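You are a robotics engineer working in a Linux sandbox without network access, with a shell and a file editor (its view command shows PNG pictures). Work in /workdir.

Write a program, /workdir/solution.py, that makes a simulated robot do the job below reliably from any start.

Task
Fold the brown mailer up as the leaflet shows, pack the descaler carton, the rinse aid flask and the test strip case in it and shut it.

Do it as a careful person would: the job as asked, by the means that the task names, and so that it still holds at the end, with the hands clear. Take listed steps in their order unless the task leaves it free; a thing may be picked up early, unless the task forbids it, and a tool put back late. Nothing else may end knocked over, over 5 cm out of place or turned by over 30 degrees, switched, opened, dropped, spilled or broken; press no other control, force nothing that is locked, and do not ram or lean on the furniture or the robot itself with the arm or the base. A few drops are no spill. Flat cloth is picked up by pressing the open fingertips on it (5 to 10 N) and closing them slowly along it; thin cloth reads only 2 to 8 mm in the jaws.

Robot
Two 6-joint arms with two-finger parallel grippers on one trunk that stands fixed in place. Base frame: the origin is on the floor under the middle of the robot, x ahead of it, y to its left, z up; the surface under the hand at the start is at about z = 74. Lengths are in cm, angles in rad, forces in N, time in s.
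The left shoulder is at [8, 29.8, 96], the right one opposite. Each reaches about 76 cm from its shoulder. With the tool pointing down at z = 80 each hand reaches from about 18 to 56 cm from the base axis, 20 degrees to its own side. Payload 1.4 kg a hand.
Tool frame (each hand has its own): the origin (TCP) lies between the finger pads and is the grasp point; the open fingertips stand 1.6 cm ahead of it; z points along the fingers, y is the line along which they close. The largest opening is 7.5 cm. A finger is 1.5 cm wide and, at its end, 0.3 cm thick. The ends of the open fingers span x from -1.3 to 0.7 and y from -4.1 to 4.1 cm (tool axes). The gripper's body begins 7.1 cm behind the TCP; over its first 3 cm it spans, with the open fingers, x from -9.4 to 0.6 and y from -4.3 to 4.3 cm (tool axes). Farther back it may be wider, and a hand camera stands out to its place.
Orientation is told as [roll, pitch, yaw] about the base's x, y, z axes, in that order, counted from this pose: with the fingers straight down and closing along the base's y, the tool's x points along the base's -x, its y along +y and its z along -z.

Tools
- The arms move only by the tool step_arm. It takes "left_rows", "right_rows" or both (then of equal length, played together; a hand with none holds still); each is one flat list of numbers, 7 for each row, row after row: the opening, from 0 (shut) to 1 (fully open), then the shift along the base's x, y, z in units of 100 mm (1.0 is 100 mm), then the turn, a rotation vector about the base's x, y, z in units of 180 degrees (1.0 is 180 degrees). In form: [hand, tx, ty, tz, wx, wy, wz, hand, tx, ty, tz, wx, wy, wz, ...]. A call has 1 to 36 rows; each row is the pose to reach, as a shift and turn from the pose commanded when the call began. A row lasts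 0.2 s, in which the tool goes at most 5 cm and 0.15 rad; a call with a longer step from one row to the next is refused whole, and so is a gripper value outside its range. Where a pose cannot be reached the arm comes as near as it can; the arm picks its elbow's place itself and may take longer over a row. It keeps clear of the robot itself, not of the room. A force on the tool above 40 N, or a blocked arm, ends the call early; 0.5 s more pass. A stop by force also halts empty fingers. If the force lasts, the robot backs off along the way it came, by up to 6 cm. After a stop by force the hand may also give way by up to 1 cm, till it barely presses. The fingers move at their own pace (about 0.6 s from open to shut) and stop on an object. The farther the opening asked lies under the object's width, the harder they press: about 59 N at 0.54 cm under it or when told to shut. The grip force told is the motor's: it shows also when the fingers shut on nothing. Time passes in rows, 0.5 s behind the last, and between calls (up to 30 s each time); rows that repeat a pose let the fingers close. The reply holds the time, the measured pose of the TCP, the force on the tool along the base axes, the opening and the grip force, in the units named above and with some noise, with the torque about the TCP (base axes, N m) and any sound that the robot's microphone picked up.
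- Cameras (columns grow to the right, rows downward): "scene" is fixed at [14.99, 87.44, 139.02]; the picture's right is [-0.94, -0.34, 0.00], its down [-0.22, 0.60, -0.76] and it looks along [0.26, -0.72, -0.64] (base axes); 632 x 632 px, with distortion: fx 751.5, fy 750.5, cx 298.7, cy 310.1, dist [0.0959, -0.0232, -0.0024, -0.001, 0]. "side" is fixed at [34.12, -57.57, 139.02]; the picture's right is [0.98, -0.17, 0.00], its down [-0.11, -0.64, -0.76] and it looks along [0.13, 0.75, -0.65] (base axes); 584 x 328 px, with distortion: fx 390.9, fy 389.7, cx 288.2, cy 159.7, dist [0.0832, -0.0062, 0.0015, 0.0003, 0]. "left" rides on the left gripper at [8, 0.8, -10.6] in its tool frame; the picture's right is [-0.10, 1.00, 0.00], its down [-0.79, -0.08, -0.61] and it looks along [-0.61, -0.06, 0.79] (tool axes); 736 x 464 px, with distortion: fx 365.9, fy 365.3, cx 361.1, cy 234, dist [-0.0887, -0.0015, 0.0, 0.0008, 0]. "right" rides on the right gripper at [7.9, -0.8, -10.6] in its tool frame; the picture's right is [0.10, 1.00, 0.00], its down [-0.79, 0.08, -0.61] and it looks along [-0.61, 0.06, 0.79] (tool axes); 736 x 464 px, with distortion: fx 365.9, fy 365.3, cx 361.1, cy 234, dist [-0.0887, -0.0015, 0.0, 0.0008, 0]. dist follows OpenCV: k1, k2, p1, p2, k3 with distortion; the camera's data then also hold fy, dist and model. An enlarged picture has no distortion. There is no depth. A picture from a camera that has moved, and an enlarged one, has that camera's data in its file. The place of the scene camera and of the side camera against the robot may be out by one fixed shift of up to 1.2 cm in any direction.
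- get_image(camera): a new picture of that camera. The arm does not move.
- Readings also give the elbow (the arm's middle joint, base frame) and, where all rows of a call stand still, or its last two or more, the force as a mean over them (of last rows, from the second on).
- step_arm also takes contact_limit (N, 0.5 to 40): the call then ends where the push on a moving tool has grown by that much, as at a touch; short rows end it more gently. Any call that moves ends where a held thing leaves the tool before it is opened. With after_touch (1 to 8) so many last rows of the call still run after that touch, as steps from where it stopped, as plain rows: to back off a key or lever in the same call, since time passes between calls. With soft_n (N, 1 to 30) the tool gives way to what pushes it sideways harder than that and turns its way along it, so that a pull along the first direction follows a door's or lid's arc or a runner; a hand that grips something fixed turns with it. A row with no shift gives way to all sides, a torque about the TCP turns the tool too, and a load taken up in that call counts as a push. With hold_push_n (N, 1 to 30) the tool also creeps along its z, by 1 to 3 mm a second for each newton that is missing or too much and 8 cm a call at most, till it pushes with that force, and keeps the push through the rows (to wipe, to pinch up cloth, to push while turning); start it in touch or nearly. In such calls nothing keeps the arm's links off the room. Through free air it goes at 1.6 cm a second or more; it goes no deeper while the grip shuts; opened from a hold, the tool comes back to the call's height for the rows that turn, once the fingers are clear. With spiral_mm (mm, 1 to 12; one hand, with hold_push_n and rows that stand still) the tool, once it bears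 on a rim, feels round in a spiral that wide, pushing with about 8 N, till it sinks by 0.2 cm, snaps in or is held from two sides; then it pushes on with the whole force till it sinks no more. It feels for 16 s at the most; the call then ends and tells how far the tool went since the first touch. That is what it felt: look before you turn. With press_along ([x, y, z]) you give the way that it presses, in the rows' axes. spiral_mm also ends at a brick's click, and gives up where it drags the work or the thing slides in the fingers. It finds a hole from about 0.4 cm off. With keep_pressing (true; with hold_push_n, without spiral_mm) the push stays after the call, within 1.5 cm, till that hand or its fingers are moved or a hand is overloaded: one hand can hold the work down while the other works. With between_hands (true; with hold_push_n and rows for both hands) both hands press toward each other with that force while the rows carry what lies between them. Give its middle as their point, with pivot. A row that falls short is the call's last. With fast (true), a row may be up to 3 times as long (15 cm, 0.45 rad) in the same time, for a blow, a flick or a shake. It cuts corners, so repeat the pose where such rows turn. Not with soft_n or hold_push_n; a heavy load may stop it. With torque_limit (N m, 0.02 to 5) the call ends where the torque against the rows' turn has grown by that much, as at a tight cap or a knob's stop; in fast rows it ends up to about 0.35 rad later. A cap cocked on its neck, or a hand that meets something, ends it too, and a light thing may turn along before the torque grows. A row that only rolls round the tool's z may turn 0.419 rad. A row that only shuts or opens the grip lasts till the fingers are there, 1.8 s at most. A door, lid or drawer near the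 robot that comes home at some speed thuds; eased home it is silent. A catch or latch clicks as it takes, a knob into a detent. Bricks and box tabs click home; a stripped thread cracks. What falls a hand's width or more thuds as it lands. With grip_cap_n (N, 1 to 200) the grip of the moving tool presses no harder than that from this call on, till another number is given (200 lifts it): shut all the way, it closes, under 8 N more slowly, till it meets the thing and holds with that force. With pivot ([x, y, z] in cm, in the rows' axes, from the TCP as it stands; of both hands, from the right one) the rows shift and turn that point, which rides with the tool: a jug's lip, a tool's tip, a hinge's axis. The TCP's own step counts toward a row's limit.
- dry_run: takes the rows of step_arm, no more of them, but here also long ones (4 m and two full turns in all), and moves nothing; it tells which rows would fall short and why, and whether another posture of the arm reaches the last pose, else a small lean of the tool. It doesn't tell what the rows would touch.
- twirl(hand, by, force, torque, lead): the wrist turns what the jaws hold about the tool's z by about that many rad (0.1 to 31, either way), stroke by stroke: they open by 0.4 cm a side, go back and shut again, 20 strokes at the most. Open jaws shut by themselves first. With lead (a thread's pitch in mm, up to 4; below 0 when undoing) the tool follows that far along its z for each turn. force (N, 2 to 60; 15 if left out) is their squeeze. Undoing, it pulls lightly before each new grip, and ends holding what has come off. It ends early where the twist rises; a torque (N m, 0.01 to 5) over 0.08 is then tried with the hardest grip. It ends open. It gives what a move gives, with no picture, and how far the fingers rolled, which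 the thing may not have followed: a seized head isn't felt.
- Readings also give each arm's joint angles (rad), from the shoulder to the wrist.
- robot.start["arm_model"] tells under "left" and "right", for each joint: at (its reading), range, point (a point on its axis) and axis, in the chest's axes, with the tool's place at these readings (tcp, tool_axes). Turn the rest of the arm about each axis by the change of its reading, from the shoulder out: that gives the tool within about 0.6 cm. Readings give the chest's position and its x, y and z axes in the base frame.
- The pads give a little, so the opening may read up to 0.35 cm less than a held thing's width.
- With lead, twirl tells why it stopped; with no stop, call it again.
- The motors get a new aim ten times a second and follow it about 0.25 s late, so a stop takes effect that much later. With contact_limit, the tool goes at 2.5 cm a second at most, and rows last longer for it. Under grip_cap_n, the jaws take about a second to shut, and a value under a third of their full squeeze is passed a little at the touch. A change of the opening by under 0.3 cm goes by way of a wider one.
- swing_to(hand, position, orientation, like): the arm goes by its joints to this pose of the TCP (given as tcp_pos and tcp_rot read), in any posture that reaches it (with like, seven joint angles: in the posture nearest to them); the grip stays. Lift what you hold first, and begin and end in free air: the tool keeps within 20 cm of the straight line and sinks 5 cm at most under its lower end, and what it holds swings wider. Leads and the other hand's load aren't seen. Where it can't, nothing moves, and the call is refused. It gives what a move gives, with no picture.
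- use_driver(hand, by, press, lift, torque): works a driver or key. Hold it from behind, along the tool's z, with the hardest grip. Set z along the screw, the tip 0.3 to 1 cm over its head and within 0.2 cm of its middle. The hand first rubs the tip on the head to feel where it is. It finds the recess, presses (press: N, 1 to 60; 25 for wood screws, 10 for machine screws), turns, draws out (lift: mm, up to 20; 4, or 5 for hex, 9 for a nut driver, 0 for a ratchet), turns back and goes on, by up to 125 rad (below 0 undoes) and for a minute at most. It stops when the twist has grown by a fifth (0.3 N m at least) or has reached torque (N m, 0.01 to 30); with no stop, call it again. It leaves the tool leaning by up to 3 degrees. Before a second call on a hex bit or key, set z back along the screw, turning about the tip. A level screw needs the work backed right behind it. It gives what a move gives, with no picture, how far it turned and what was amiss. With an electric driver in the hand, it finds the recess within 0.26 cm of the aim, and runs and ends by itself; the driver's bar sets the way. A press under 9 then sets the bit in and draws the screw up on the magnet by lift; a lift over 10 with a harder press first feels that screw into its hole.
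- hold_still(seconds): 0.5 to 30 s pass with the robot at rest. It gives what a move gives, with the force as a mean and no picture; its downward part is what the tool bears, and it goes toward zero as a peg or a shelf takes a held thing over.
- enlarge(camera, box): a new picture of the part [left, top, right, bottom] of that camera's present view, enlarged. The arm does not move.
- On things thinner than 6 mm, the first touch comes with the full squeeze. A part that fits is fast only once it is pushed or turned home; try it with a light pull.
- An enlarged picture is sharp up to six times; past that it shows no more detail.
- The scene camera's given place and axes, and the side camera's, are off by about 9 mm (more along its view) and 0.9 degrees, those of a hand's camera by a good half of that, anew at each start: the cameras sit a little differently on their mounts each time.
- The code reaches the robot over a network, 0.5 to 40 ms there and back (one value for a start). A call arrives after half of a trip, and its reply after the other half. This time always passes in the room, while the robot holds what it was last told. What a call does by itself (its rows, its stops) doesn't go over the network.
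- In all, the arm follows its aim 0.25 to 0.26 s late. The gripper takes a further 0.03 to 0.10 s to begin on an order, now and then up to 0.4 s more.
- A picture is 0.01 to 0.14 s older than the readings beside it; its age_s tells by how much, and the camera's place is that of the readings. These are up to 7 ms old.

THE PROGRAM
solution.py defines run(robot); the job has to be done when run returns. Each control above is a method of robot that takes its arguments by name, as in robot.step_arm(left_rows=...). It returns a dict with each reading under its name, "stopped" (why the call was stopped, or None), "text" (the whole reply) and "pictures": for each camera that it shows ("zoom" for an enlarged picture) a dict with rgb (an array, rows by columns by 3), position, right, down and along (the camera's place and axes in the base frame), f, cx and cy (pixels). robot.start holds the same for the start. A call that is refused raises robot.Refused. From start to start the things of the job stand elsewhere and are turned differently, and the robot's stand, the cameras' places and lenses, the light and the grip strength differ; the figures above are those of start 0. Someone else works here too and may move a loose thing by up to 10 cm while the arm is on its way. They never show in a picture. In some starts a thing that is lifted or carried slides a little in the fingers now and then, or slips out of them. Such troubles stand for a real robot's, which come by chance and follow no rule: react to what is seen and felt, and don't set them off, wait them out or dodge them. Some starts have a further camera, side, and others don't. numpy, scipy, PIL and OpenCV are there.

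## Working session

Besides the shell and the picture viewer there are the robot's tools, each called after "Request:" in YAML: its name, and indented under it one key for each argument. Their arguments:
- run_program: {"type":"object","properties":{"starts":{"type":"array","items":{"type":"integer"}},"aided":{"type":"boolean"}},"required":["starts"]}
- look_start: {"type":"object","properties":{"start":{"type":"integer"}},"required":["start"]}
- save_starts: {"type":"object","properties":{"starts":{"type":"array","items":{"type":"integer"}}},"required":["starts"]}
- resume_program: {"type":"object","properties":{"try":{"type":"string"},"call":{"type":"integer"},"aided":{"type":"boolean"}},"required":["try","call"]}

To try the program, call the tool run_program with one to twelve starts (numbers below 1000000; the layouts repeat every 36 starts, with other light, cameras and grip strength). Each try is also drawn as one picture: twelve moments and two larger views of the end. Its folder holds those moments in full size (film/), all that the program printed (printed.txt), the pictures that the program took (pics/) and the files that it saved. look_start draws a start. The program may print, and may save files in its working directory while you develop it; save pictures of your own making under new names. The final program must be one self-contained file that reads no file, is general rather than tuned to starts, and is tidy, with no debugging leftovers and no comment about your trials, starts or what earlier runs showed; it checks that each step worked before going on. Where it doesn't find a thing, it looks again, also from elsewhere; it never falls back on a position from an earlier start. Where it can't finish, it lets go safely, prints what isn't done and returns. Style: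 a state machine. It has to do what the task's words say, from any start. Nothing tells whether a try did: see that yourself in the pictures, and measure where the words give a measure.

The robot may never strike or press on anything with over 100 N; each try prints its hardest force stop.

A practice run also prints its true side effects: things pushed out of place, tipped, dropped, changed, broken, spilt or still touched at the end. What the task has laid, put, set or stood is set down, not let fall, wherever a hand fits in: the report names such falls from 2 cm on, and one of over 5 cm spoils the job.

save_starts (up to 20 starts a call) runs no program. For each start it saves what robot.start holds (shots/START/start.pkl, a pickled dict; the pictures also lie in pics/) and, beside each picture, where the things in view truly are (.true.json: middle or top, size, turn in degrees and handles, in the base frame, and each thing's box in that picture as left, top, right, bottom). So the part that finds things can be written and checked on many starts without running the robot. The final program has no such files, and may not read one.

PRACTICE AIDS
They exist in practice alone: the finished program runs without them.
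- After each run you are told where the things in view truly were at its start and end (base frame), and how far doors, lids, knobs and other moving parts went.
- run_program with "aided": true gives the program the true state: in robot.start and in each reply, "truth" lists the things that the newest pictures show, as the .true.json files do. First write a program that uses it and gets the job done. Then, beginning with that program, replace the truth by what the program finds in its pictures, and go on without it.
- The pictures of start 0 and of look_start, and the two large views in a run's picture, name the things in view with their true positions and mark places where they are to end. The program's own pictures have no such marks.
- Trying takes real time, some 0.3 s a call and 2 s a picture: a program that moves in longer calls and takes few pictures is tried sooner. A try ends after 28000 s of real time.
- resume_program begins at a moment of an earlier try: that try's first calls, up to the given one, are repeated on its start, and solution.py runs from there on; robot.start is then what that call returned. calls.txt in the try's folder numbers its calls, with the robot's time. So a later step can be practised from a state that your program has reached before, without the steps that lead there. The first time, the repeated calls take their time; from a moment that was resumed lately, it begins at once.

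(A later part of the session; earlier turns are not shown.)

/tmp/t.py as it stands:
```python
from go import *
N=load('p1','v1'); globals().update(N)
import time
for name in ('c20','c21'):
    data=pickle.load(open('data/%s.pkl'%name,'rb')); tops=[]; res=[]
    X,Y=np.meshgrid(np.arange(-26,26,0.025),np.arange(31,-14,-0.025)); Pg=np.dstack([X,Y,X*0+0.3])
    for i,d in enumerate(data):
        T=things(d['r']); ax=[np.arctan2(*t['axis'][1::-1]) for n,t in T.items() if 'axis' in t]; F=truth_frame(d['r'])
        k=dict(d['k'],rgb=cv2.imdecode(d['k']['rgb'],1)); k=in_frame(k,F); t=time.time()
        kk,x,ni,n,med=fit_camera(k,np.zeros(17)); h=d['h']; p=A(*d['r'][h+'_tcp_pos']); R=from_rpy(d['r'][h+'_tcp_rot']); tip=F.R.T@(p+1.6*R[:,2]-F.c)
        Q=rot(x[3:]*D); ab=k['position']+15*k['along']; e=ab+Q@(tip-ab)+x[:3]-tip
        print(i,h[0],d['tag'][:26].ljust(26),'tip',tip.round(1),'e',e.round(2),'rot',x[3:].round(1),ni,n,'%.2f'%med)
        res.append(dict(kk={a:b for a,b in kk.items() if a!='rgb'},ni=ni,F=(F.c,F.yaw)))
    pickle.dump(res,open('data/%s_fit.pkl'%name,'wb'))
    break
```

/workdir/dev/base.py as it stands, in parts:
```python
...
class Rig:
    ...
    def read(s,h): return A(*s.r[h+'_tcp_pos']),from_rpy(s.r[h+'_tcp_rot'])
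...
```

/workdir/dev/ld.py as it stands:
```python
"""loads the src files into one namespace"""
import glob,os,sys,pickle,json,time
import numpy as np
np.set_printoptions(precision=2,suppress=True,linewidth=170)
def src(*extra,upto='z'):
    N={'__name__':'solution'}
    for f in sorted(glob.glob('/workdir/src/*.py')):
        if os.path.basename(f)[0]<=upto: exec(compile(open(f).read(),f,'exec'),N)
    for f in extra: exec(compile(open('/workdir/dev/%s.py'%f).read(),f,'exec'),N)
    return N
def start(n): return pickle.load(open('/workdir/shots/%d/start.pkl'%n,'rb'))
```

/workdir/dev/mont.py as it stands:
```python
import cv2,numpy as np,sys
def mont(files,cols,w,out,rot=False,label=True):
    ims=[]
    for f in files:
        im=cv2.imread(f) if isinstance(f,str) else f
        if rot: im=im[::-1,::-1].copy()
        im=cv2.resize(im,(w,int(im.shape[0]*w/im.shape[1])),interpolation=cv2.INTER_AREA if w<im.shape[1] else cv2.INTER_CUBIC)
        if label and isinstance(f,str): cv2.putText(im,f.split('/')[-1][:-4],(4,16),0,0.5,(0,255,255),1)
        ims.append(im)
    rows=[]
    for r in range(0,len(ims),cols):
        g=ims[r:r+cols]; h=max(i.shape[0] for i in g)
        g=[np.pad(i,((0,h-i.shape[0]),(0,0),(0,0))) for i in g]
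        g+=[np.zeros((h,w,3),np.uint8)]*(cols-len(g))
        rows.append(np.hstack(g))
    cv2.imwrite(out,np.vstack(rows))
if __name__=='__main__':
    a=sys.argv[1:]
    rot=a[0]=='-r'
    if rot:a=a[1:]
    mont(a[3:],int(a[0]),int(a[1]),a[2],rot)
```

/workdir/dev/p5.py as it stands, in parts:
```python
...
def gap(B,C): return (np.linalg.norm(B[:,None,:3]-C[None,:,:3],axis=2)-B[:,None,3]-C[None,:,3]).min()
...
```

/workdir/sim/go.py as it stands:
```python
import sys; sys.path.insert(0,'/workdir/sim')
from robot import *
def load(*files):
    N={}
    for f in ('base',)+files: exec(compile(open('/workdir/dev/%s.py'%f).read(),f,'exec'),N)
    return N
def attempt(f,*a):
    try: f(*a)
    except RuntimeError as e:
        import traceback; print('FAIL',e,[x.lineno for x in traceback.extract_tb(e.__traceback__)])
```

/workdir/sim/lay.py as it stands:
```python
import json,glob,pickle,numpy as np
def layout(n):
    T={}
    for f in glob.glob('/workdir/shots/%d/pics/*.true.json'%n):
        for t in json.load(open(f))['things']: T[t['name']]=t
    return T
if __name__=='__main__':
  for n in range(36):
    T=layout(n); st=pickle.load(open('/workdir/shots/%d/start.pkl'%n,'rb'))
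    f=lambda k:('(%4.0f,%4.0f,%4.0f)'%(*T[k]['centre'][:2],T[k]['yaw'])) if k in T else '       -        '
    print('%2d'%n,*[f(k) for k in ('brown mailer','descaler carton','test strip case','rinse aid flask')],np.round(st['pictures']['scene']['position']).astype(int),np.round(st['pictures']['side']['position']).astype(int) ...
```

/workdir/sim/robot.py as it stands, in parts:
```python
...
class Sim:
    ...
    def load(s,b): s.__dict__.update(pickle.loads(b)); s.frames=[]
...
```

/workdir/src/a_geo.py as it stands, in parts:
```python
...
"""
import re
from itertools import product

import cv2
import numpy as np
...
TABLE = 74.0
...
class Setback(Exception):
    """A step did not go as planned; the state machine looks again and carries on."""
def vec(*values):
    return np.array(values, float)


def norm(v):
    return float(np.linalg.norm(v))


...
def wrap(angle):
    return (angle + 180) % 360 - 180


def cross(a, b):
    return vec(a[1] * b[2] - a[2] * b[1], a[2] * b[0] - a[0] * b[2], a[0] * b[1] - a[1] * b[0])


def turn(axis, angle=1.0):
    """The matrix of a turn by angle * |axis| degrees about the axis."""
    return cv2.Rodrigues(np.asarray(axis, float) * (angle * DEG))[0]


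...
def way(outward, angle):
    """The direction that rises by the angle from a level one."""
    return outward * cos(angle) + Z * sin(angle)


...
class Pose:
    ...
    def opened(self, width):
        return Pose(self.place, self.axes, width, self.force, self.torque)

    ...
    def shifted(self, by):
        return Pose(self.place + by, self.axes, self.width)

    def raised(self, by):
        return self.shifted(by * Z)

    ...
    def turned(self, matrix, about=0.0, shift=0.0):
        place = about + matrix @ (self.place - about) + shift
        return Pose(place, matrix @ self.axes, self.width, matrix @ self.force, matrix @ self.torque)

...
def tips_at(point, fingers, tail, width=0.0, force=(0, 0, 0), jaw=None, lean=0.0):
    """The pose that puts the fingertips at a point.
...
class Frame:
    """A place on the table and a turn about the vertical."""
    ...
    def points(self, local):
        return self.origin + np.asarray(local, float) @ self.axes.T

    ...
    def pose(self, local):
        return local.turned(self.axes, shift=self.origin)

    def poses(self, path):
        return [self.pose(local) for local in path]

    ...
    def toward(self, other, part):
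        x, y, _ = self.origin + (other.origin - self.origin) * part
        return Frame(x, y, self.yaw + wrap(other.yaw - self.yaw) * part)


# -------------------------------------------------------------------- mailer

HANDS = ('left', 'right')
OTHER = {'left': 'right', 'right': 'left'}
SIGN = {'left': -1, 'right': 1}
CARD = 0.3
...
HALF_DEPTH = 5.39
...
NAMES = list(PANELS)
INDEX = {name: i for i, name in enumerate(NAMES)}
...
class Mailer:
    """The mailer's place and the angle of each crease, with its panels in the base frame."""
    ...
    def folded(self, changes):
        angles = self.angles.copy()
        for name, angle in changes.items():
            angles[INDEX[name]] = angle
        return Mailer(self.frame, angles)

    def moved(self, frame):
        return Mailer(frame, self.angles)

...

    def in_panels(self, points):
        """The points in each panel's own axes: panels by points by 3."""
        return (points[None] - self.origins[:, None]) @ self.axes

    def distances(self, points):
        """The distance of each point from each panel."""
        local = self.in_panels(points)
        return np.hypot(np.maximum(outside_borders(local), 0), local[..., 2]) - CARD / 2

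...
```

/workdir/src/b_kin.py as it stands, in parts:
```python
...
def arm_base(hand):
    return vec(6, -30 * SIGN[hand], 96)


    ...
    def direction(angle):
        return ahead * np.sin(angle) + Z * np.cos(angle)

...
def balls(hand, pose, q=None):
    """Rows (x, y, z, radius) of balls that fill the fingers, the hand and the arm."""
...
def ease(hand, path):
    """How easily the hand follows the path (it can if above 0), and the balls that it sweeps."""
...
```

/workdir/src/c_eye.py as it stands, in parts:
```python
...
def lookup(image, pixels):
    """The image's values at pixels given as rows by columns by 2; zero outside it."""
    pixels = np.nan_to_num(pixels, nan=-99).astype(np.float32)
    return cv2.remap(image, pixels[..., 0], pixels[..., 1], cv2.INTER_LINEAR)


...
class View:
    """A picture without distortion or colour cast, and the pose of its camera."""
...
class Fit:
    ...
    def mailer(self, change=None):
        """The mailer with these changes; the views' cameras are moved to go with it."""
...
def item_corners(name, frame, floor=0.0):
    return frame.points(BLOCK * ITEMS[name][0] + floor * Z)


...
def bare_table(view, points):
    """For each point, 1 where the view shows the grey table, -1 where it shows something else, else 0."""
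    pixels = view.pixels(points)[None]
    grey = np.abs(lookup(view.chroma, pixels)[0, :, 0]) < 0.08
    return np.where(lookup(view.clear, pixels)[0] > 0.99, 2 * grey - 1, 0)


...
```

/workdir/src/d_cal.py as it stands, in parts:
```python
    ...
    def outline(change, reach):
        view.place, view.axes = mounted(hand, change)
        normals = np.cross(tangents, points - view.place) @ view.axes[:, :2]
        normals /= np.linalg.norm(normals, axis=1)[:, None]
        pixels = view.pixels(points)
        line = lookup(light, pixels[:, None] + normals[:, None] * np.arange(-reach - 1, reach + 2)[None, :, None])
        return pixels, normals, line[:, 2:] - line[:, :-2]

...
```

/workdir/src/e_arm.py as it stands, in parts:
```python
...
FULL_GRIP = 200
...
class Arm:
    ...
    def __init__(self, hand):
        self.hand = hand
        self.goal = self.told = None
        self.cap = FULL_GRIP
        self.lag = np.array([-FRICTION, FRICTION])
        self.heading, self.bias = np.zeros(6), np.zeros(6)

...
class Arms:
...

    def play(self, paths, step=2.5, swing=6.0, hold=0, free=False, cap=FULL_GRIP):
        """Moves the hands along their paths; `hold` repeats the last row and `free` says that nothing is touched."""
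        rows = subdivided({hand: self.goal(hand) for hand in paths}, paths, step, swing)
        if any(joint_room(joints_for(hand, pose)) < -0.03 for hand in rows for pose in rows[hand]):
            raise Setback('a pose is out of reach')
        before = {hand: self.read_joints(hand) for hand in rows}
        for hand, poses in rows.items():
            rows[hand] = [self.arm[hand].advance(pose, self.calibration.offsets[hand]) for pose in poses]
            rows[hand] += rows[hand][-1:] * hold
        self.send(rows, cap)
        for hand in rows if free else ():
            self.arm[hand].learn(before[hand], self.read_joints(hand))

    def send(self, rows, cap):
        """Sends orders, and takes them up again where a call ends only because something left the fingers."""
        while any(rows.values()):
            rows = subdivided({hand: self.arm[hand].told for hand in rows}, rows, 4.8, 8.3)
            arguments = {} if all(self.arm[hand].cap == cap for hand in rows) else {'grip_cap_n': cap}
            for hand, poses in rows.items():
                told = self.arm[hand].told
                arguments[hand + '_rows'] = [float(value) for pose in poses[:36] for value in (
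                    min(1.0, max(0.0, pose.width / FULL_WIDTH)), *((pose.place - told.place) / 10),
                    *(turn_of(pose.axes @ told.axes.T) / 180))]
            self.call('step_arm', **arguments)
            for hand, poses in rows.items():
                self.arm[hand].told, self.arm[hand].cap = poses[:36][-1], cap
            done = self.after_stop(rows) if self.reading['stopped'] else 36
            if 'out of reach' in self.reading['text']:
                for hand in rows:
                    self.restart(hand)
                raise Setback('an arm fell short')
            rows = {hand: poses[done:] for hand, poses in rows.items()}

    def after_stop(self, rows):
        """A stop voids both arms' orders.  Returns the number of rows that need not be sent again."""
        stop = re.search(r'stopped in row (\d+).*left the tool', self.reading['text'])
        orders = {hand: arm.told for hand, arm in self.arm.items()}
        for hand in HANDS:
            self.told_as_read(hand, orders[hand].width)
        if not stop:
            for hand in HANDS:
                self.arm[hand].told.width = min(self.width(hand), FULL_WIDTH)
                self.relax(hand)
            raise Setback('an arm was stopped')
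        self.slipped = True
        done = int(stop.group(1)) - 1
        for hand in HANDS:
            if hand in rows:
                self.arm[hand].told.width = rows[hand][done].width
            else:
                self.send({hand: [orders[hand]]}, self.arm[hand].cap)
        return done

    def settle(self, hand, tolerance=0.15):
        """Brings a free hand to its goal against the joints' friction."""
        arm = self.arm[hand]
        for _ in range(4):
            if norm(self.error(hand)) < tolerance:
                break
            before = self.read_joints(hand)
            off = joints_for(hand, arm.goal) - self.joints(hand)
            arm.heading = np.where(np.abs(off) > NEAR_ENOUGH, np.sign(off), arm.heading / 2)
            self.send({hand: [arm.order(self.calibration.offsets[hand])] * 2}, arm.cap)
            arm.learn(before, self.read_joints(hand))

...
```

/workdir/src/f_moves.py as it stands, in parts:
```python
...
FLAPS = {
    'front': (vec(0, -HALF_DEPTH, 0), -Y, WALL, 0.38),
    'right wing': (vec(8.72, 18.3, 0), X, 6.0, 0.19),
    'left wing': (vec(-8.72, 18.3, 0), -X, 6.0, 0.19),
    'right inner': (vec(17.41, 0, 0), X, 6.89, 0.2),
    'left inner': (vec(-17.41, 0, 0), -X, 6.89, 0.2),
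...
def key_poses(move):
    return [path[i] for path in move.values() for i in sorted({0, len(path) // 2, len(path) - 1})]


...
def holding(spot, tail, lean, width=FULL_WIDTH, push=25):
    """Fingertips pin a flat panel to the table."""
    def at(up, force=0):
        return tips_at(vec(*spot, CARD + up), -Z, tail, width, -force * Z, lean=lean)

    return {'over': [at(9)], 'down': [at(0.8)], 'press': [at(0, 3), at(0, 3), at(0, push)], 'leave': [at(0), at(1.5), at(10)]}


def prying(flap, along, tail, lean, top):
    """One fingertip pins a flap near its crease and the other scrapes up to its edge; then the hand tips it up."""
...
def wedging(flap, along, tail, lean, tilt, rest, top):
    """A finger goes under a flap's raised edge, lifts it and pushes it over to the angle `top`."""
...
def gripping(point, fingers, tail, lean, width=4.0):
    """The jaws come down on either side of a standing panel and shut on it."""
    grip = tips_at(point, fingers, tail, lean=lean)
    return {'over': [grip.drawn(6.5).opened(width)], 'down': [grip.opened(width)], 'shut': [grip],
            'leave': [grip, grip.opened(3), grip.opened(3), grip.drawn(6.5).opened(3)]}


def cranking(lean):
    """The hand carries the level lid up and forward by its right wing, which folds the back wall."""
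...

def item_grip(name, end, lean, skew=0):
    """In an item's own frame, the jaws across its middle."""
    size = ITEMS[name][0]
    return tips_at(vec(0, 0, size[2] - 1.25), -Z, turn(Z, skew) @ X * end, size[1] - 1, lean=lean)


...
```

View /workdir/start0/pics/000_scene.png

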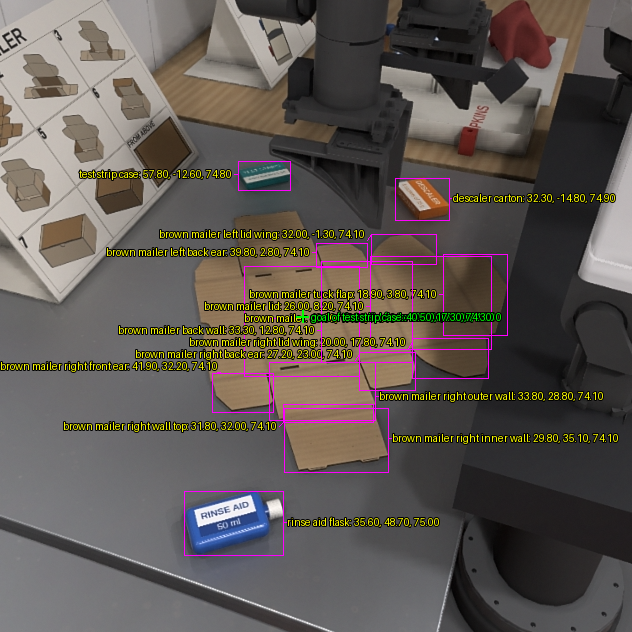

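```bash
cd /workdir; cat dev/survey.py dev/t.py; sed -n '/def travel/,/def /p' dev/base.py | cut -c1-260; python3 - <<'E'
import json,pickle
t=json.load(open('/workdir/shots/20/pics/000_side.true.json')); print(t.keys()); print(t['things'][:3])
s=pickle.load(open('/workdir/shots/20/start.pkl','rb')); print(s.keys())
E
sim/run dev/mont.py 3 520 view/a.png shots/0/pics/000_side.png shots/11/pics/000_scene.png shots/14/pics/000_scene.png shots/17/pics/000_scene.png shots/29/pics/000_scene.png shots/19/pics/000_scene.png
```

```text
import pickle,json,glob
import numpy as np
names=set()
for i in range(36):
    th={}
    for f in glob.glob(f'shots/{i}/pics/*.true.json'):
        for x in json.load(open(f))['things']: th[x['name']]=x
    names|=set(th)
    s=pickle.load(open(f'shots/{i}/start.pkl','rb'))
    m=th['brown mailer']
    print(i,m['centre'],m['size'],m['yaw'],'|',*[(th[n]['centre'][:2],th[n]['yaw'],th[n]['size']) if n in th else None for n in ('descaler carton','rinse aid flask','test strip case')], [k for k in s['pictures']], len(th))
print(sorted(names))
from base import *
import json
k={a:(np.array(b) if isinstance(b,list) else b) for a,b in json.load(open('../runs/003_start0/pics/006_zoom.json')).items()}
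k['rgb']=cv2.imread('../runs/003_start0/pics/006_zoom.png')
F=Frame((40.9,17.5),122)
S=36
Y,X=np.meshgrid(np.arange(31,-14,-1/S),np.arange(-16,27,1/S),indexing='ij')
def rect(P): return sample(k,P)
P=F.c+np.stack([X,Y,X*0+0.3],-1)@F.R.T
im=rect(P)
im=np.clip(im*1.5,0,255).astype(np.uint8)
for x in range(-15,27,5): cv2.line(im,((x+16)*S,0),((x+16)*S,20),(0,255,0),1); cv2.putText(im,str(x),((x+16)*S,35),0,0.5,(0,255,0))
cv2.imwrite('../view/a.png',im); print(im.shape)
    def travel(s,h,p,R,g=None,**k):
        q0=ik(h,*s.des[h]); q1=ik(h,p,R)
        if margin(h,p,R)<0: raise RuntimeError('out of reach %s %s %s'%(h,p,q1))
        n=int(max(np.abs(q1-q0).max()/0.11,np.linalg.norm(p-s.des[h][0])/3.5))+1
        return s.play(**{h:[(*fk(h,q0+(q1-q0)*i/n),g) for i in range(1,n+1)]},step=4.4,turn=0.135,**k)
    def err(s,h):
dict_keys(['time_s', 'things'])
[{'name': 'brown mailer', 'centre': [41.6, -2.1, 74.1], 'size': [19.6, 10.8, 0.3], 'yaw': -83.0, 'tilt': 0, 'foot_top_z': [74.0, 74.3], 'box': [232, 137, 300, 194]}, {'name': 'descaler carton', 'centre': [42.7, -38.3, 74.9], 'size': [8.5, 5.0, 1.8], 'yaw': -108.0, 'tilt': 0, 'foot_top_z': [74.0, 75.8], 'box': [304, 257, 333, 303]}, {'name': 'brown mailer inside', 'top': [42.0, -2.0, 74.3], 'size': [15.2, 8.1], 'yaw': -83.0}]
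dict_keys(['stopped', 'text', 't', 'left_tcp_pos', 'left_tcp_rot', 'left_force', 'left_torque', 'left_gripper_width', 'left_gripper_force', 'left_joint angles', 'left_elbow', 'right_tcp_pos', 'right_tcp_rot', 'right_force', 'right_torque', 'right_gripper_width', 'right_gripper_force', 'right_joint angles', 'right_elbow', 'chest position', 'chest axes', 'pictures', 'arm_model'])
```

View /workdir/view/a.png

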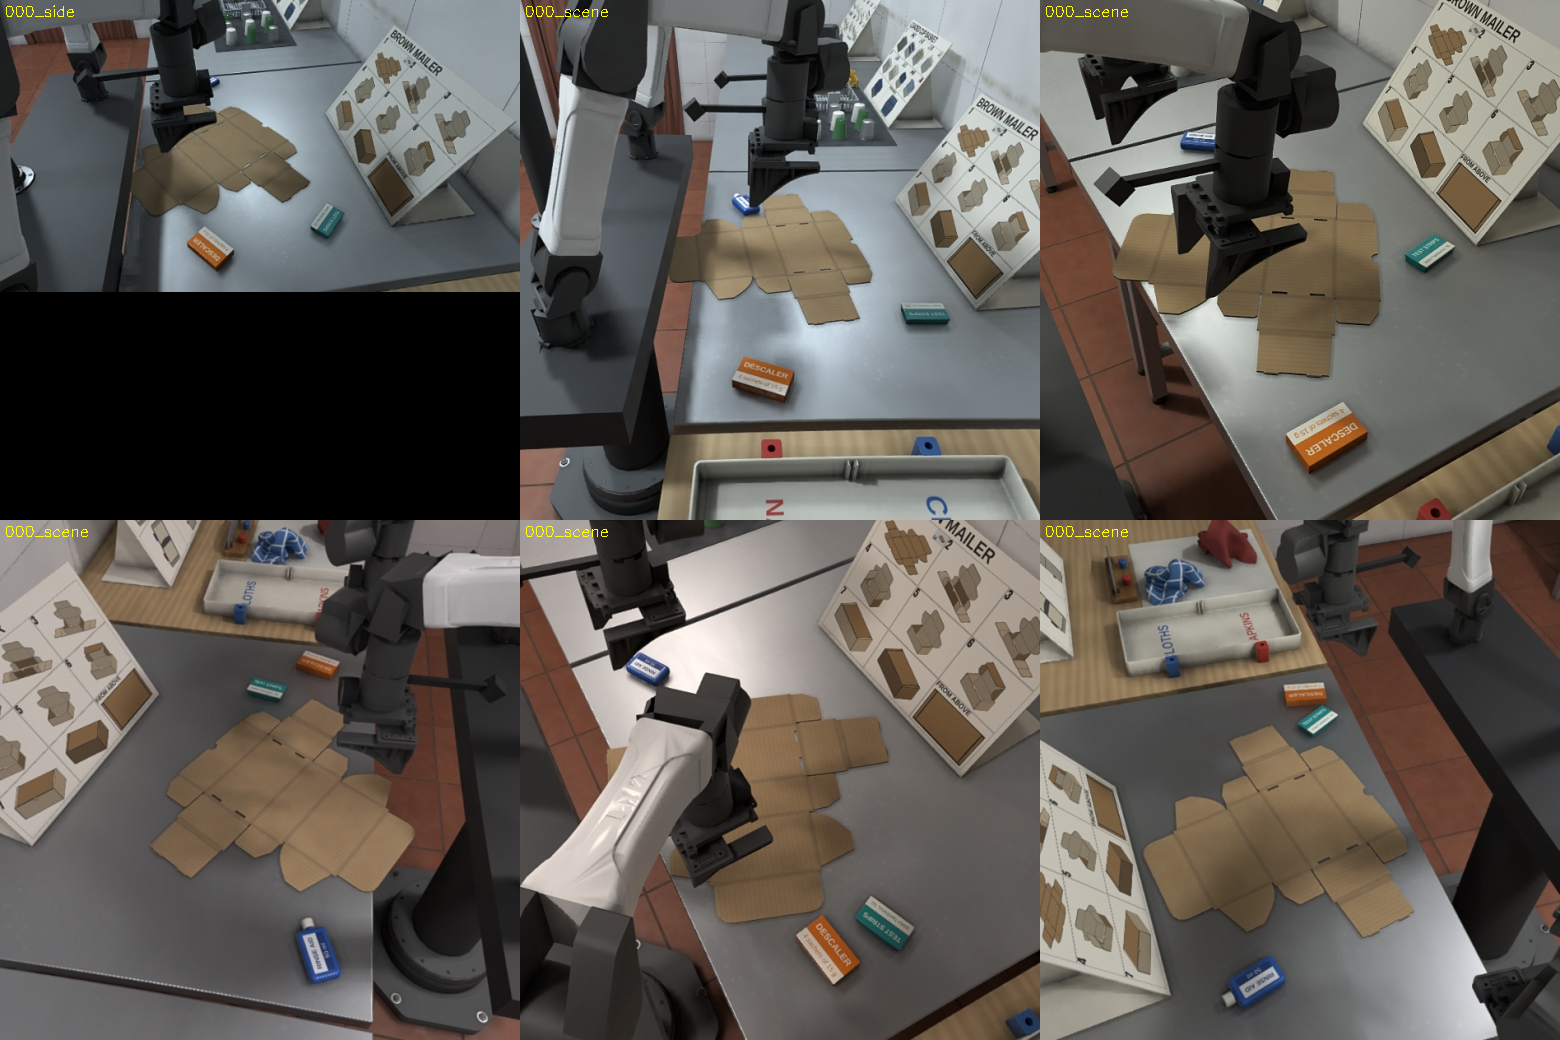

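```bash
cd /workdir
python3 - <<'E'
import re
p='/workdir/src/a_geo.py'; s=open(p).read()
s=s.replace("import re\nfrom itertools import product\n","import re\nfrom collections import Counter, namedtuple\nfrom itertools import product\n")
s=s.replace('''    def in_panels(self, points):''','''    def outline(self, names=NAMES):
        return [self.corners(INDEX[name]) for name in names]

    def in_panels(self, points):''')
s=s.replace('''        return Frame(x, y, self.yaw + wrap(other.yaw - self.yaw) * part)
''','''        return Frame(x, y, self.yaw + wrap(other.yaw - self.yaw) * part)

    def near(self, other, distance, angle):
        return norm(other.origin - self.origin) < distance and abs(wrap(other.yaw - self.yaw)) < angle
''')
open(p,'w').write(s)

p='/workdir/src/e_arm.py'; s=open(p).read()
s=s.replace("        self.cap = FULL_GRIP\n","        self.cap = self.told_cap = FULL_GRIP\n")
s=s.replace("hold=0, free=False, cap=FULL_GRIP):","hold=0, free=False):")
s=s.replace("self.send(rows, cap)","self.send(rows)").replace("def send(self, rows, cap):","def send(self, rows):")
s=s.replace("arguments = {} if all(self.arm[hand].cap == cap for hand in rows) else {'grip_cap_n': cap}",
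 "arguments = {'grip_cap_n': arm.cap for arm in map(self.arm.get, rows) if arm.cap != arm.told_cap}")
s=s.replace("self.arm[hand].told, self.arm[hand].cap = poses[:36][-1], cap","self.arm[hand].told, self.arm[hand].told_cap = poses[:36][-1], self.arm[hand].cap")
s=s.replace("self.send({hand: [orders[hand]]}, self.arm[hand].cap)","self.send({hand: [orders[hand]]})")
s=s.replace("* 2}, arm.cap)","* 2})")
open(p,'w').write(s)

p='/workdir/src/f_moves.py'; s=open(p).read()
i=s.index('def item_grip')
s=s[:i]+'''def item_grip(name, end, lean, skew=0, along=0):
    """In an item's own frame, the jaws across it; the gripper's long side points to the given end."""
    size = ITEMS[name][0]
    grip = tips_at(vec(-end * (along + lean / 25), 0, size[2] - 1.25), -Z, turn(Z, skew) @ X * end, lean=max(lean, 0))
    grip = grip.turned(turn(grip.axes[:, 1], -min(lean, 0)), grip.place + 1.3 * grip.axes[:, 2])
    return {'over': [grip.raised(7).opened(FULL_WIDTH)], 'down': [grip.opened(FULL_WIDTH)], 'shut': [grip]}


def dragging(name, toward, slope, distance):
    """In an item's own frame, two fingertips reach behind it and pull it in the given direction."""
    behind = np.abs(toward) @ ITEMS[name][0] / 2 + 1.9
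    hook = tips_at(-behind * toward + 0.6 * Z, -way(toward, slope), Z, 3.0)
    pulled = hook.shifted(distance * toward)
    return {'over': [hook.shifted(2 * toward + 6 * Z)], 'down': [hook.raised(2), hook],
            'pull': [hook.toward(pulled, 0.5), pulled], 'leave': [pulled.shifted(-toward + Z), pulled.raised(7)]}
'''
open(p,'w').write(s)
E
cat > src/g_plan.py <<'E'

# ------------------------------------------------------------------ planning

Choice = namedtuple('Choice', 'score hand move swept')
HAND_GAP = 3.5
BUILDING_PLACE = Frame(39.5, 0, -90)


def ranked(options, frame, mailer, skip=()):
    """Of options (hand, move, cost) in a frame, those that the arms can do, best first."""
    choices = []
    for hand, move, cost in options:
        score, swept = ease(hand, frame.poses(key_poses(move)))
        if score > 0:
            choices.append(Choice(score - cost - max(0, 0.5 - mailer.room(swept, skip)) / 2, hand, move, swept))
    return sorted(choices, key=lambda choice: -choice.score)


def best(choices, what):
    if not choices:
        raise Setback(f'no hand can {what}')
    return choices[0]


def paired(workers, holders, frame, across=0 * X):
    """Pairs of a working and a holding hand that keep clear of each other, best first.

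    A holder does best where it is not set off from the worker in the direction `across`.
    """
    pairs = []
    for holder in holders[:60]:
        pressing = holder.move['press'][0]
        body = balls(holder.hand, frame.pose(pressing))
        for worker in [choice for choice in workers if choice.hand != holder.hand][:12]:
            room = gap(worker.swept, body)
            lever = abs((pressing.place - worker.move['down'][0].place) @ across)
            score = min(worker.score, holder.score) + 0.2 * (worker.score + holder.score)
            if room > HAND_GAP:
                pairs.append((score - lever / 25 - max(0, 6 - room) / 5, worker, holder))
    return [pair[1:] for pair in sorted(pairs, key=lambda pair: -pair[0])]


def flap_approaches(flap):
    """The hands, the places along a flap and the sides for the gripper's tail from which it may be worked."""
    across = cross(Z, FLAPS[flap][1])
    if flap == 'front':
        return product(HANDS, (-7, -3.5, 3.5, 7), (across, -across))
    return product(flap.split()[:1], (0,), (across, -across))


def plan_prying(mailer, flap):
    options = ((hand, prying(flap, along, tail, lean, top), abs(lean) / 60 + (30 - top) / 12)
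               for hand, along, tail in flap_approaches(flap) for lean, top in product((-14, 0, 12, 22, 30), (26, 30)))
    return best(ranked(options, mailer.frame, mailer, [flap]), 'lift the ' + flap)


def plan_holding(mailer, hand, spots, width=FULL_WIDTH):
    options = ((hand, holding(spot, turn(Z, angle) @ X, lean, width), abs(lean) / 200)
               for spot, angle, lean in product(spots, range(0, 360, 45), (-20, 0, 15, 24, 32)))
    return ranked(options, mailer.frame, mailer)


def plan_wedging(mailer, flap):
    """A hand that folds the front wall or a wing, and one that holds the panel next to it."""
    outward = FLAPS[flap][1]
    if flap == 'front':
        top, spots = 150, list(product((-7, -3.5, 0, 3.5, 7), (-1, 1)))
    else:
        top, spots = 168, list(product((-3 * outward[0], -6 * outward[0]), (15, 17.5)))
    options = ((hand, wedging(flap, along, tail, lean, tilt, mailer[flap], top),
                abs(lean) / 100 + max(0, 20 - tilt + 12 * (tilt > 22)) / 50)
               for hand, along, tail in flap_approaches(flap) for lean, tilt in product((-15, 0, 15, 28), (0, 10, 20, 25, 32)))
    workers = ranked(options, mailer.frame, mailer, [name for name in NAMES if flap in name])
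    pairs = [pair for hand in HANDS if any(worker.hand == hand for worker in workers[:12])
             for pair in paired(workers, plan_holding(mailer, OTHER[hand], spots), mailer.frame, cross(Z, outward))[:1]]
    return best(sorted(pairs, key=lambda pair: -pair[0].score - pair[1].score), 'fold the ' + flap)


def plan_cranking(mailer):
    options = (('right', cranking(lean), abs(lean - 24) / 20) for lean in (16, 24, 32))
    workers = ranked(options, mailer.frame, mailer, ['right wing'])
    rising = [worker._replace(swept=ease('right', mailer.frame.poses(worker.move['raise_wall']))[1]) for worker in workers]
    holders = plan_holding(mailer.folded({'back': 110, 'lid': -106}), 'left', list(product((-6, -4), (-0.8, 0.7))), 1.5)
    return best(paired(rising, holders, mailer.frame), 'fold the back wall')


def carrying_frames(mailer, goal, far):
    """The frames on the mailer's way to a goal, bent toward the robot where it would reach beyond x = far."""
    count = int(max(abs(wrap(goal.yaw - mailer.frame.yaw)) / 6, norm(goal.origin - mailer.frame.origin) / 1.5)) + 2
    frames = [mailer.frame.toward(goal, part) for part in np.linspace(0, 1, count)]
    reach = [np.vstack(mailer.moved(frame).outline())[:, 0].max() for frame in frames]
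    far = max(far, reach[0], reach[-1])
    return [Frame(frame.origin[0] - max(0, x - far), frame.origin[1], frame.yaw) for frame, x in zip(frames, reach)]


def plan_carrying(mailer, frames):
    """The grip on the front wall that carries the mailer farthest along the frames, and how many it passes."""
    up, plans = way(-Y, mailer['front']), []
    for hand, x, tail, lean in product(HANDS, (-4, 4), (X, -X), (0, 15, 30, -15)):
        move = gripping(vec(x, -HALF_DEPTH, CARD / 2) + 4.5 * up, -up, tail, lean)
        scores = []
        for frame in frames:
            scores += [choice.score for choice in ranked([(hand, move, abs(lean) / 60 + 0.2 * (x * tail[0] > 0))],
                                                         frame, mailer.moved(frame), ['front'])] or [None]
            if scores[-1] is None:
                scores.pop()
                break
        if len(scores) > 1:
            plans.append((Choice(min(scores), hand, move, ease(hand, [frame.pose(move['shut'][0]) for frame in frames[:len(scores)]])[1]), len(scores)))
    return best(sorted(plans, key=lambda plan: (-plan[1], -plan[0].score)), 'move the mailer')


def cells(points):
    return (points[..., :2] - GRID[0, 0, :2]) / CELL


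def room_map(shapes):
    """For each cell of the grid, the distance to the nearest of some convex shapes."""
    canvas = np.ones(GRID.shape[:2], np.uint8)
    for corners in shapes:
        cv2.fillConvexPoly(canvas, cv2.convexHull((cells(corners) * 8).astype(np.int32)), 0, shift=3)
    return np.minimum(cv2.distanceTransform(canvas, cv2.DIST_L2, 5) * CELL, 50)


def item_rim(name, frame):
    """Points round an item, with room for the flask's cap."""
    half = ITEMS[name][0] / 2 + 1.9 * X * name.endswith('flask')
    return frame.points(np.array(list(product((-1, -0.5, 0, 0.5, 1), (-1, 1), (0,)))) * half)


class Table:
    """The part of the table that may be used, as a map of the distance from its border."""

    def __init__(self, views, shapes):
        corners = np.vstack(shapes)
        low, high = corners.min(0), corners.max(0)
        self.far = max(60, high[0])
        self.flat_place = Frame(np.clip(self.far - 29, 31.5, 38.5), 0, -90)
        votes = sum(bare_table(view, GRID.reshape(-1, 3)) for view in views).reshape(GRID.shape[:2])
        usable = ((votes > 0) | (room_map(shapes) < 2.5)).astype(np.uint8)
        usable = cv2.morphologyEx(usable, cv2.MORPH_CLOSE, np.ones((3, 3)))
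        usable &= ((GRID >= (max(18, low[0] - 4), low[1] - 8, 0)) & (GRID <= (self.far, high[1] + 2, 99))).all(2)
        self.room = cv2.distanceTransform(usable, cv2.DIST_L2, 5) * CELL

    def working_room(self, mailer):
        """For each cell, how far it lies outside what the blank and the hands will need."""
        flat = Mailer(mailer.frame).folded({'front': 85})
        swept = [corners for frame in carrying_frames(flat, self.flat_place, self.far) for corners in flat.moved(frame).outline()]
        built = flat.folded({'back': 80, 'lid': -85}).moved(BUILDING_PLACE)
        worked = (Mailer(mailer.frame).outline(['front']) + flat.moved(self.flat_place).outline(['left wing', 'right wing'])
                  + built.outline(['left inner', 'right inner']))
        return np.minimum(room_map(swept + built.outline()) - 1.5, room_map(worked) - 4.2)


def in_the_way(name, frame, room):
    return lookup(room, cells(item_rim(name, frame))[None]).min() < 0


def plan_packing(name, frame, mailer, floor):
    """Grips on an item from which it can be laid in the box, each with its path from beside the box into it."""
    plans = []
    options = [(hand, item_grip(name, end, lean), abs(lean - 12) / 60) for hand, end, lean in product(HANDS, (1, -1), (10, 18, 27))]
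    for choice in ranked(options, frame, mailer):
        grip, k = choice.move['shut'][0], SIGN[choice.hand]
        laid = grip.turned(turn(Z, 0 if grip.axes[0, 0] * k > 0 else 180), shift=vec(0, 0.5, floor))
        laying = {'beside': [laid.shifted(vec(k * 18, 0, 3.2 - floor))],
                  'over': [laid.shifted(vec(k * x, 0, 9 - floor)) for x in (17, 0)], 'down': [laid.raised(0.7)], 'lay': [laid]}
        plans += [(choice._replace(score=min(choice.score, end.score)), end)
                  for end in ranked([(choice.hand, laying, 0)], mailer.frame, mailer, NAMES)]
    return sorted(plans, key=lambda plan: -plan[0].score)


def free_spots(name, frame, table, room, others):
    """Frames on the table, out of the way and apart from other items, nearest first."""
    room = np.minimum(np.minimum(room, table.room - 0.5), room_map(others) - 4)
    centres = GRID[::3, ::3].reshape(-1, 3)
    spots = []
    for yaw in range(0, 180, 30):
        rims = centres[:, None] + item_rim(name, Frame(0, 0, yaw)) - TABLE * Z
        for centre, spare in zip(centres, lookup(room, cells(rims)).min(1)):
            if spare > 0:
                spots.append((norm(centre - frame.origin) - 3 * min(spare, 2), Frame(*centre[:2], yaw)))
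    return [spot for _, spot in sorted(spots, key=lambda spot: spot[0])]


def plan_shifting(name, frame, mailer, spots):
    """A grip on an item and a spot to which it can be taken and from which it can be packed later; or None."""
    options = [(hand, item_grip(name, end, lean, skew, along), abs(lean) / 100 + abs(skew) / 40 + along / 4)
               for hand, end, lean, skew, along in product(HANDS, (1, -1), (-20, 0, 15, 30, 44), (0, 14, -14), (0, 1))]
    grips = ranked(options, frame, mailer)[:6]
    box = Mailer(BUILDING_PLACE)
    for spot in spots[:400] if grips else ():
        for grip, flip in product(grips, (0, 180)):
            goal = Frame(*spot.origin[:2], spot.yaw + flip)
            if ease(grip.hand, goal.poses(key_poses(grip.move)))[0] > 0.3:
                if any(plan[0].score > 0.3 for plan in plan_packing(name, spot, box, CARD)):
                    return grip, goal
                break
    return None


def plan_dragging(name, frame, mailer):
    """A pull that brings an item nearer to an arm."""
    options = []
    for hand, aside, slope in product(HANDS, (0, 20, -20, 40, -40), (48, 55, 65)):
        inward = (arm_base(hand) - frame.origin) * (1, 1, 0)
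        toward = frame.axes.T @ turn(Z, aside) @ inward / norm(inward)
        distance = np.clip(norm(inward) - 44, 5, 16)
        passed = frame.points(np.outer(np.linspace(0, distance, 4), toward))
        blocked = max(0, 5 - mailer.distances(passed).min())
        options.append((hand, dragging(name, toward, slope, distance), abs(aside) / 80 + blocked / 3 + norm(inward) / 30))
    return best(ranked(options, frame, mailer), 'reach the ' + name)
E
cat > /tmp/t1.py <<'E'
from ld import *
from lay import layout
N=src(upto='g'); globals().update(N)
def one(n):
    T=layout(n); F=Frame(*T['brown mailer']['centre'][:2],T['brown mailer']['yaw']); M=Mailer(F); t0=time.time(); out=['%2d'%n]
    st=start(n); views=[View(p) for p in st['pictures'].values()]
    items={k:Frame(*T[k]['centre'][:2],T[k]['yaw']) for k in ITEMS}
    tb=Table(views,M.outline()+[item_corners(k,f) for k,f in items.items()]); out.append('xf %.0f'%tb.flat_place.origin[0])
    room=tb.working_room(M)
    def shift(k,M,room):
        for i in range(3):
            sp=free_spots(k,items[k],tb,room,[item_rim(o,f) for o,f in items.items() if o!=k]); p=plan_shifting(k,items[k],M,sp)
            if p: out.append('%s>%s(%.0f,%.0f)[%d]'%(k[:4],p[0].hand[0],*p[1].origin[:2],len(sp))); items[k]=p[1]; return
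            if not sp: out.append('NOSPOT '+k[:4]); return
            try: c=plan_dragging(k,items[k],M)
            except Setback: out.append('NODRAG '+k[:4]); return
            d=items[k].axes@(c.move['pull'][-1].place-c.move['down'][-1].place)*0.85; items[k]=Frame(*(items[k].origin+d)[:2],items[k].yaw); out.append('drag %s %.1f'%(k[:4],c.score))
            if not in_the_way(k,items[k],room) and plan_packing(k,items[k],Mailer(BUILDING_PLACE),CARD): return
        out.append('STUCK')
    for k in ITEMS:
        if in_the_way(k,items[k],room): shift(k,M,room)
    try:
        c=plan_prying(M,'front'); out.append('pry %s%.1f'%(c.hand[0],c.score)); M=M.folded({'front':10})
        w,h=plan_wedging(M,'front'); out.append('wedge %s%.1f/%.1f'%(w.hand[0],w.score,h.score)); M=M.folded({'front':84})
        for i in range(4):
            fr=carrying_frames(M,tb.flat_place,tb.far); c,k=plan_carrying(M,fr); out.append('carry %s%.1f %d/%d minx %.0f'%(c.hand[0],c.score,k,len(fr),min(f.origin[0] for f in fr))); M=M.moved(fr[k-1])
            if k==len(fr): break
    except Setback as e: out.append('FAIL %s'%e)
    B=Mailer(BUILDING_PLACE).folded({'front':86,'back':90,'lid':-86,'left wing':100,'right wing':100,**{s+' '+p:90 for s in HANDS for p in('front ear','back ear','outer','top','inner')}})
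    room=room_map(B.outline())-4
    for k in ITEMS:
        p=plan_packing(k,items[k],B,CARD)
        if not p: out.append('|'); shift(k,B,room); p=plan_packing(k,items[k],B,CARD)
        out.append('%s%.1f'%(p[0][0].hand[0],p[0][0].score) if p else 'NOPACK'); items[k]=Frame(0,0,0)
    print(*out,'%.0fs'%(time.time()-t0),flush=True)
for n in map(int,sys.argv[1:]): one(n)
E
(sim/run /tmp/t1.py $(seq 0 17) > /tmp/o1 2>&1 &); sim/run /tmp/t1.py $(seq 18 35) > /tmp/o2 2>&1; sleep 20; cat /tmp/o1 /tmp/o2
```

```text
 0 xf 33 test>r(57,-22)[262] drag desc -0.0 drag desc -0.3 drag desc -0.2 STUCK pry l1.0 wedge l0.7/0.8 carry l0.1 23/26 minx 32 carry l1.0 4/4 minx 32 r0.9 | desc>r(25,-22)[1654] r0.8 l1.0 2s
 1 xf 32 desc>r(34,-32)[182] FAIL no hand can lift the front r1.0 r1.0 l1.0 0s
 2 xf 37 test>l(25,-7)[196] desc>r(27,-22)[126] rins>l(44,43)[58] pry l1.0 wedge r0.7/1.0 carry l1.0 14/14 minx 37 l0.8 r1.0 l1.0 2s
 3 xf 32 test>r(55,-24)[130] desc>r(38,-32)[39] rins>r(52,-32)[14] pry l1.0 wedge r1.0/1.0 carry l1.0 13/13 minx 31 r0.9 r1.0 r1.0 2s
 4 xf 38 rins>l(27,25)[164] pry r1.0 wedge l0.7/1.0 carry l1.0 7/7 minx 38 r0.9 | desc>r(63,-28)[1700] r0.5 l1.0 2s
 5 xf 38 pry r1.0 wedge l0.7/1.0 carry r1.0 13/13 minx 38 | drag test -1.4 r1.0 r1.0 | rins>l(61,18)[972] l0.7 2s
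 6 xf 32 drag test -0.6 drag test -0.5 drag test -0.4 STUCK desc>l(55,27)[64] pry l1.0 wedge l0.8/0.8 carry l0.2 15/15 minx 31 r0.6 l0.7 l1.0 1s
 7 xf 37 test>r(55,-24)[439] desc>r(27,-22)[294] pry l1.0 wedge r0.5/1.0 carry l1.0 6/6 minx 36 r0.9 r1.0 l1.0 2s
 8 xf 32 test>r(31,-32)[495] rins>l(40,33)[227] pry r1.0 wedge r0.8/1.0 carry r1.0 9/9 minx 31 r1.0 | desc>r(25,-24)[1527] r0.7 l1.0 2s
 9 xf 38 test>r(59,-24)[459] desc>r(40,-32)[183] rins>l(46,39)[165] pry r0.6 wedge r0.7/0.9 carry l1.0 9/9 minx 38 r0.8 r1.0 l1.0 3s
10 xf 32 test>r(52,-28)[108] desc>r(34,-32)[18] rins>l(46,33)[38] FAIL no hand can lift the front r1.0 r1.0 l1.0 0s
11 xf 38 test>r(61,-26)[111] desc>r(34,-32)[50] rins>l(52,31)[16] pry l0.7 wedge l0.3/0.8 carry l-0.1 25/30 minx 37 carry l1.0 6/6 minx 37 r0.8 r1.0 l1.0 2s
12 xf 38 desc>r(48,-34)[698] rins>l(40,33)[476] pry r0.8 FAIL no hand can fold the front r1.0 r1.0 l1.0 2s
13 xf 32 test>r(55,-24)[236] desc>r(31,-32)[215] rins>l(55,22)[47] pry r0.2 wedge l0.3/1.0 carry l1.0 4/4 minx 32 r0.9 r1.0 l0.9 2s
14 xf 38 test>r(63,-32)[388] rins>l(55,31)[46] pry r0.4 FAIL no hand can fold the front r0.6 r1.0 l0.9 1s
15 xf 38 test>r(52,-28)[363] desc>r(27,-26)[190] pry l1.0 wedge r1.0/1.0 carry l1.0 9/9 minx 38 r1.0 r1.0 l1.0 3s
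16 xf 34 test>r(25,-24)[175] desc>r(55,-26)[178] pry l0.8 wedge r0.2/1.0 carry l1.0 4/4 minx 34 r0.8 r0.9 l1.0 2s
17 xf 38 test>r(57,-24)[257] desc>r(42,-32)[132] rins>l(40,39)[72] pry r0.3 wedge r-0.0/0.9 carry r-0.2 20/27 minx 38 carry l1.0 8/8 minx 38 r0.9 r1.0 l1.0 1s
18 xf 38 rins>l(52,27)[312] pry r1.0 wedge l0.7/1.0 carry l1.0 5/5 minx 38 | test>r(63,-24)[1232] r0.5 | desc>r(61,-36)[1403] r0.5 l1.0 3s
19 xf 38 test>r(50,-34)[420] pry l0.6 wedge r0.9/0.9 carry r1.0 7/7 minx 38 r1.0 r1.0 l0.2 3s
20 xf 38 pry l0.8 wedge l0.7/1.0 carry l1.0 4/4 minx 38 | drag test -1.3 r1.0 r1.0 l0.1 3s
21 xf 38 test>r(44,-34)[296] pry l1.0 wedge r0.7/1.0 carry l1.0 3/3 minx 37 r1.0 r0.5 l0.9 2s
22 xf 32 test>r(52,-28)[290] rins>l(55,25)[29] pry r-0.2 wedge l-0.3/1.0 carry l1.0 3/3 minx 32 r1.0 r1.0 l0.9 2s
23 xf 38 test>r(31,-32)[374] desc>r(44,-32)[284] rins>l(38,33)[224] pry r0.8 wedge l0.8/1.0 carry l1.0 6/6 minx 38 r1.0 r1.0 l1.0 3s
24 xf 33 rins>l(50,27)[51] pry r1.0 wedge r1.0/1.0 carry r-0.2 12/14 minx 33 carry l1.0 3/3 minx 33 r1.0 | desc>r(27,-38)[1416] r1.0 l1.0 2s
25 xf 33 test>r(55,-24)[403] desc>r(34,-34)[420] pry l-0.2 wedge l-0.2/1.0 carry l1.0 3/3 minx 33 r0.9 r1.0 l1.0 2s
26 xf 35 desc>r(44,-32)[108] pry l0.6 wedge r0.3/1.0 carry l1.0 4/4 minx 34 r0.8 r1.0 l1.0 2s
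27 xf 38 test>r(61,-24)[576] drag desc -1.0 drag desc -0.1 drag desc 0.0 STUCK pry l1.0 wedge r0.7/1.0 carry l1.0 7/7 minx 38 r0.8 r0.7 l1.0 3s
28 xf 38 test>r(55,-22)[66] pry l1.0 FAIL no hand can fold the front r0.9 l1.0 l0.6 2s
29 xf 38 test>r(55,-26)[346] drag desc -0.2 drag desc -0.1 drag desc -0.1 STUCK pry l1.0 FAIL no hand can fold the front r0.9 r1.0 l1.0 2s
30 xf 32 test>r(52,-24)[229] drag desc -0.3 NODRAG desc FAIL no hand can lift the front r1.0 r0.9 l1.0 1s
31 xf 34 desc>r(31,-32)[293] rins>l(25,27)[41] pry r1.0 wedge l1.0/1.0 carry l0.9 10/10 minx 33 r1.0 r1.0 l0.7 2s
32 xf 34 test>r(57,-22)[253] drag desc 0.0 drag desc -0.2 drag desc -0.8 FAIL no hand can lift the front r0.9 r0.4 l1.0 1s
33 xf 32 desc>r(29,-32)[172] rins>l(55,25)[11] pry r0.8 wedge l1.0/1.0 carry l0.9 10/10 minx 31 r1.0 r0.9 l0.9 2s
34 xf 38 test>r(55,-24)[608] desc>r(38,-32)[344] pry r0.6 wedge r0.7/0.9 carry l1.0 9/9 minx 38 r0.9 r1.0 l1.0 3s
35 xf 32 test>r(55,-22)[83] drag desc 0.1 drag desc -0.3 drag desc -0.7 FAIL no hand can lift the front r0.9 r0.5 l1.0 1s
```

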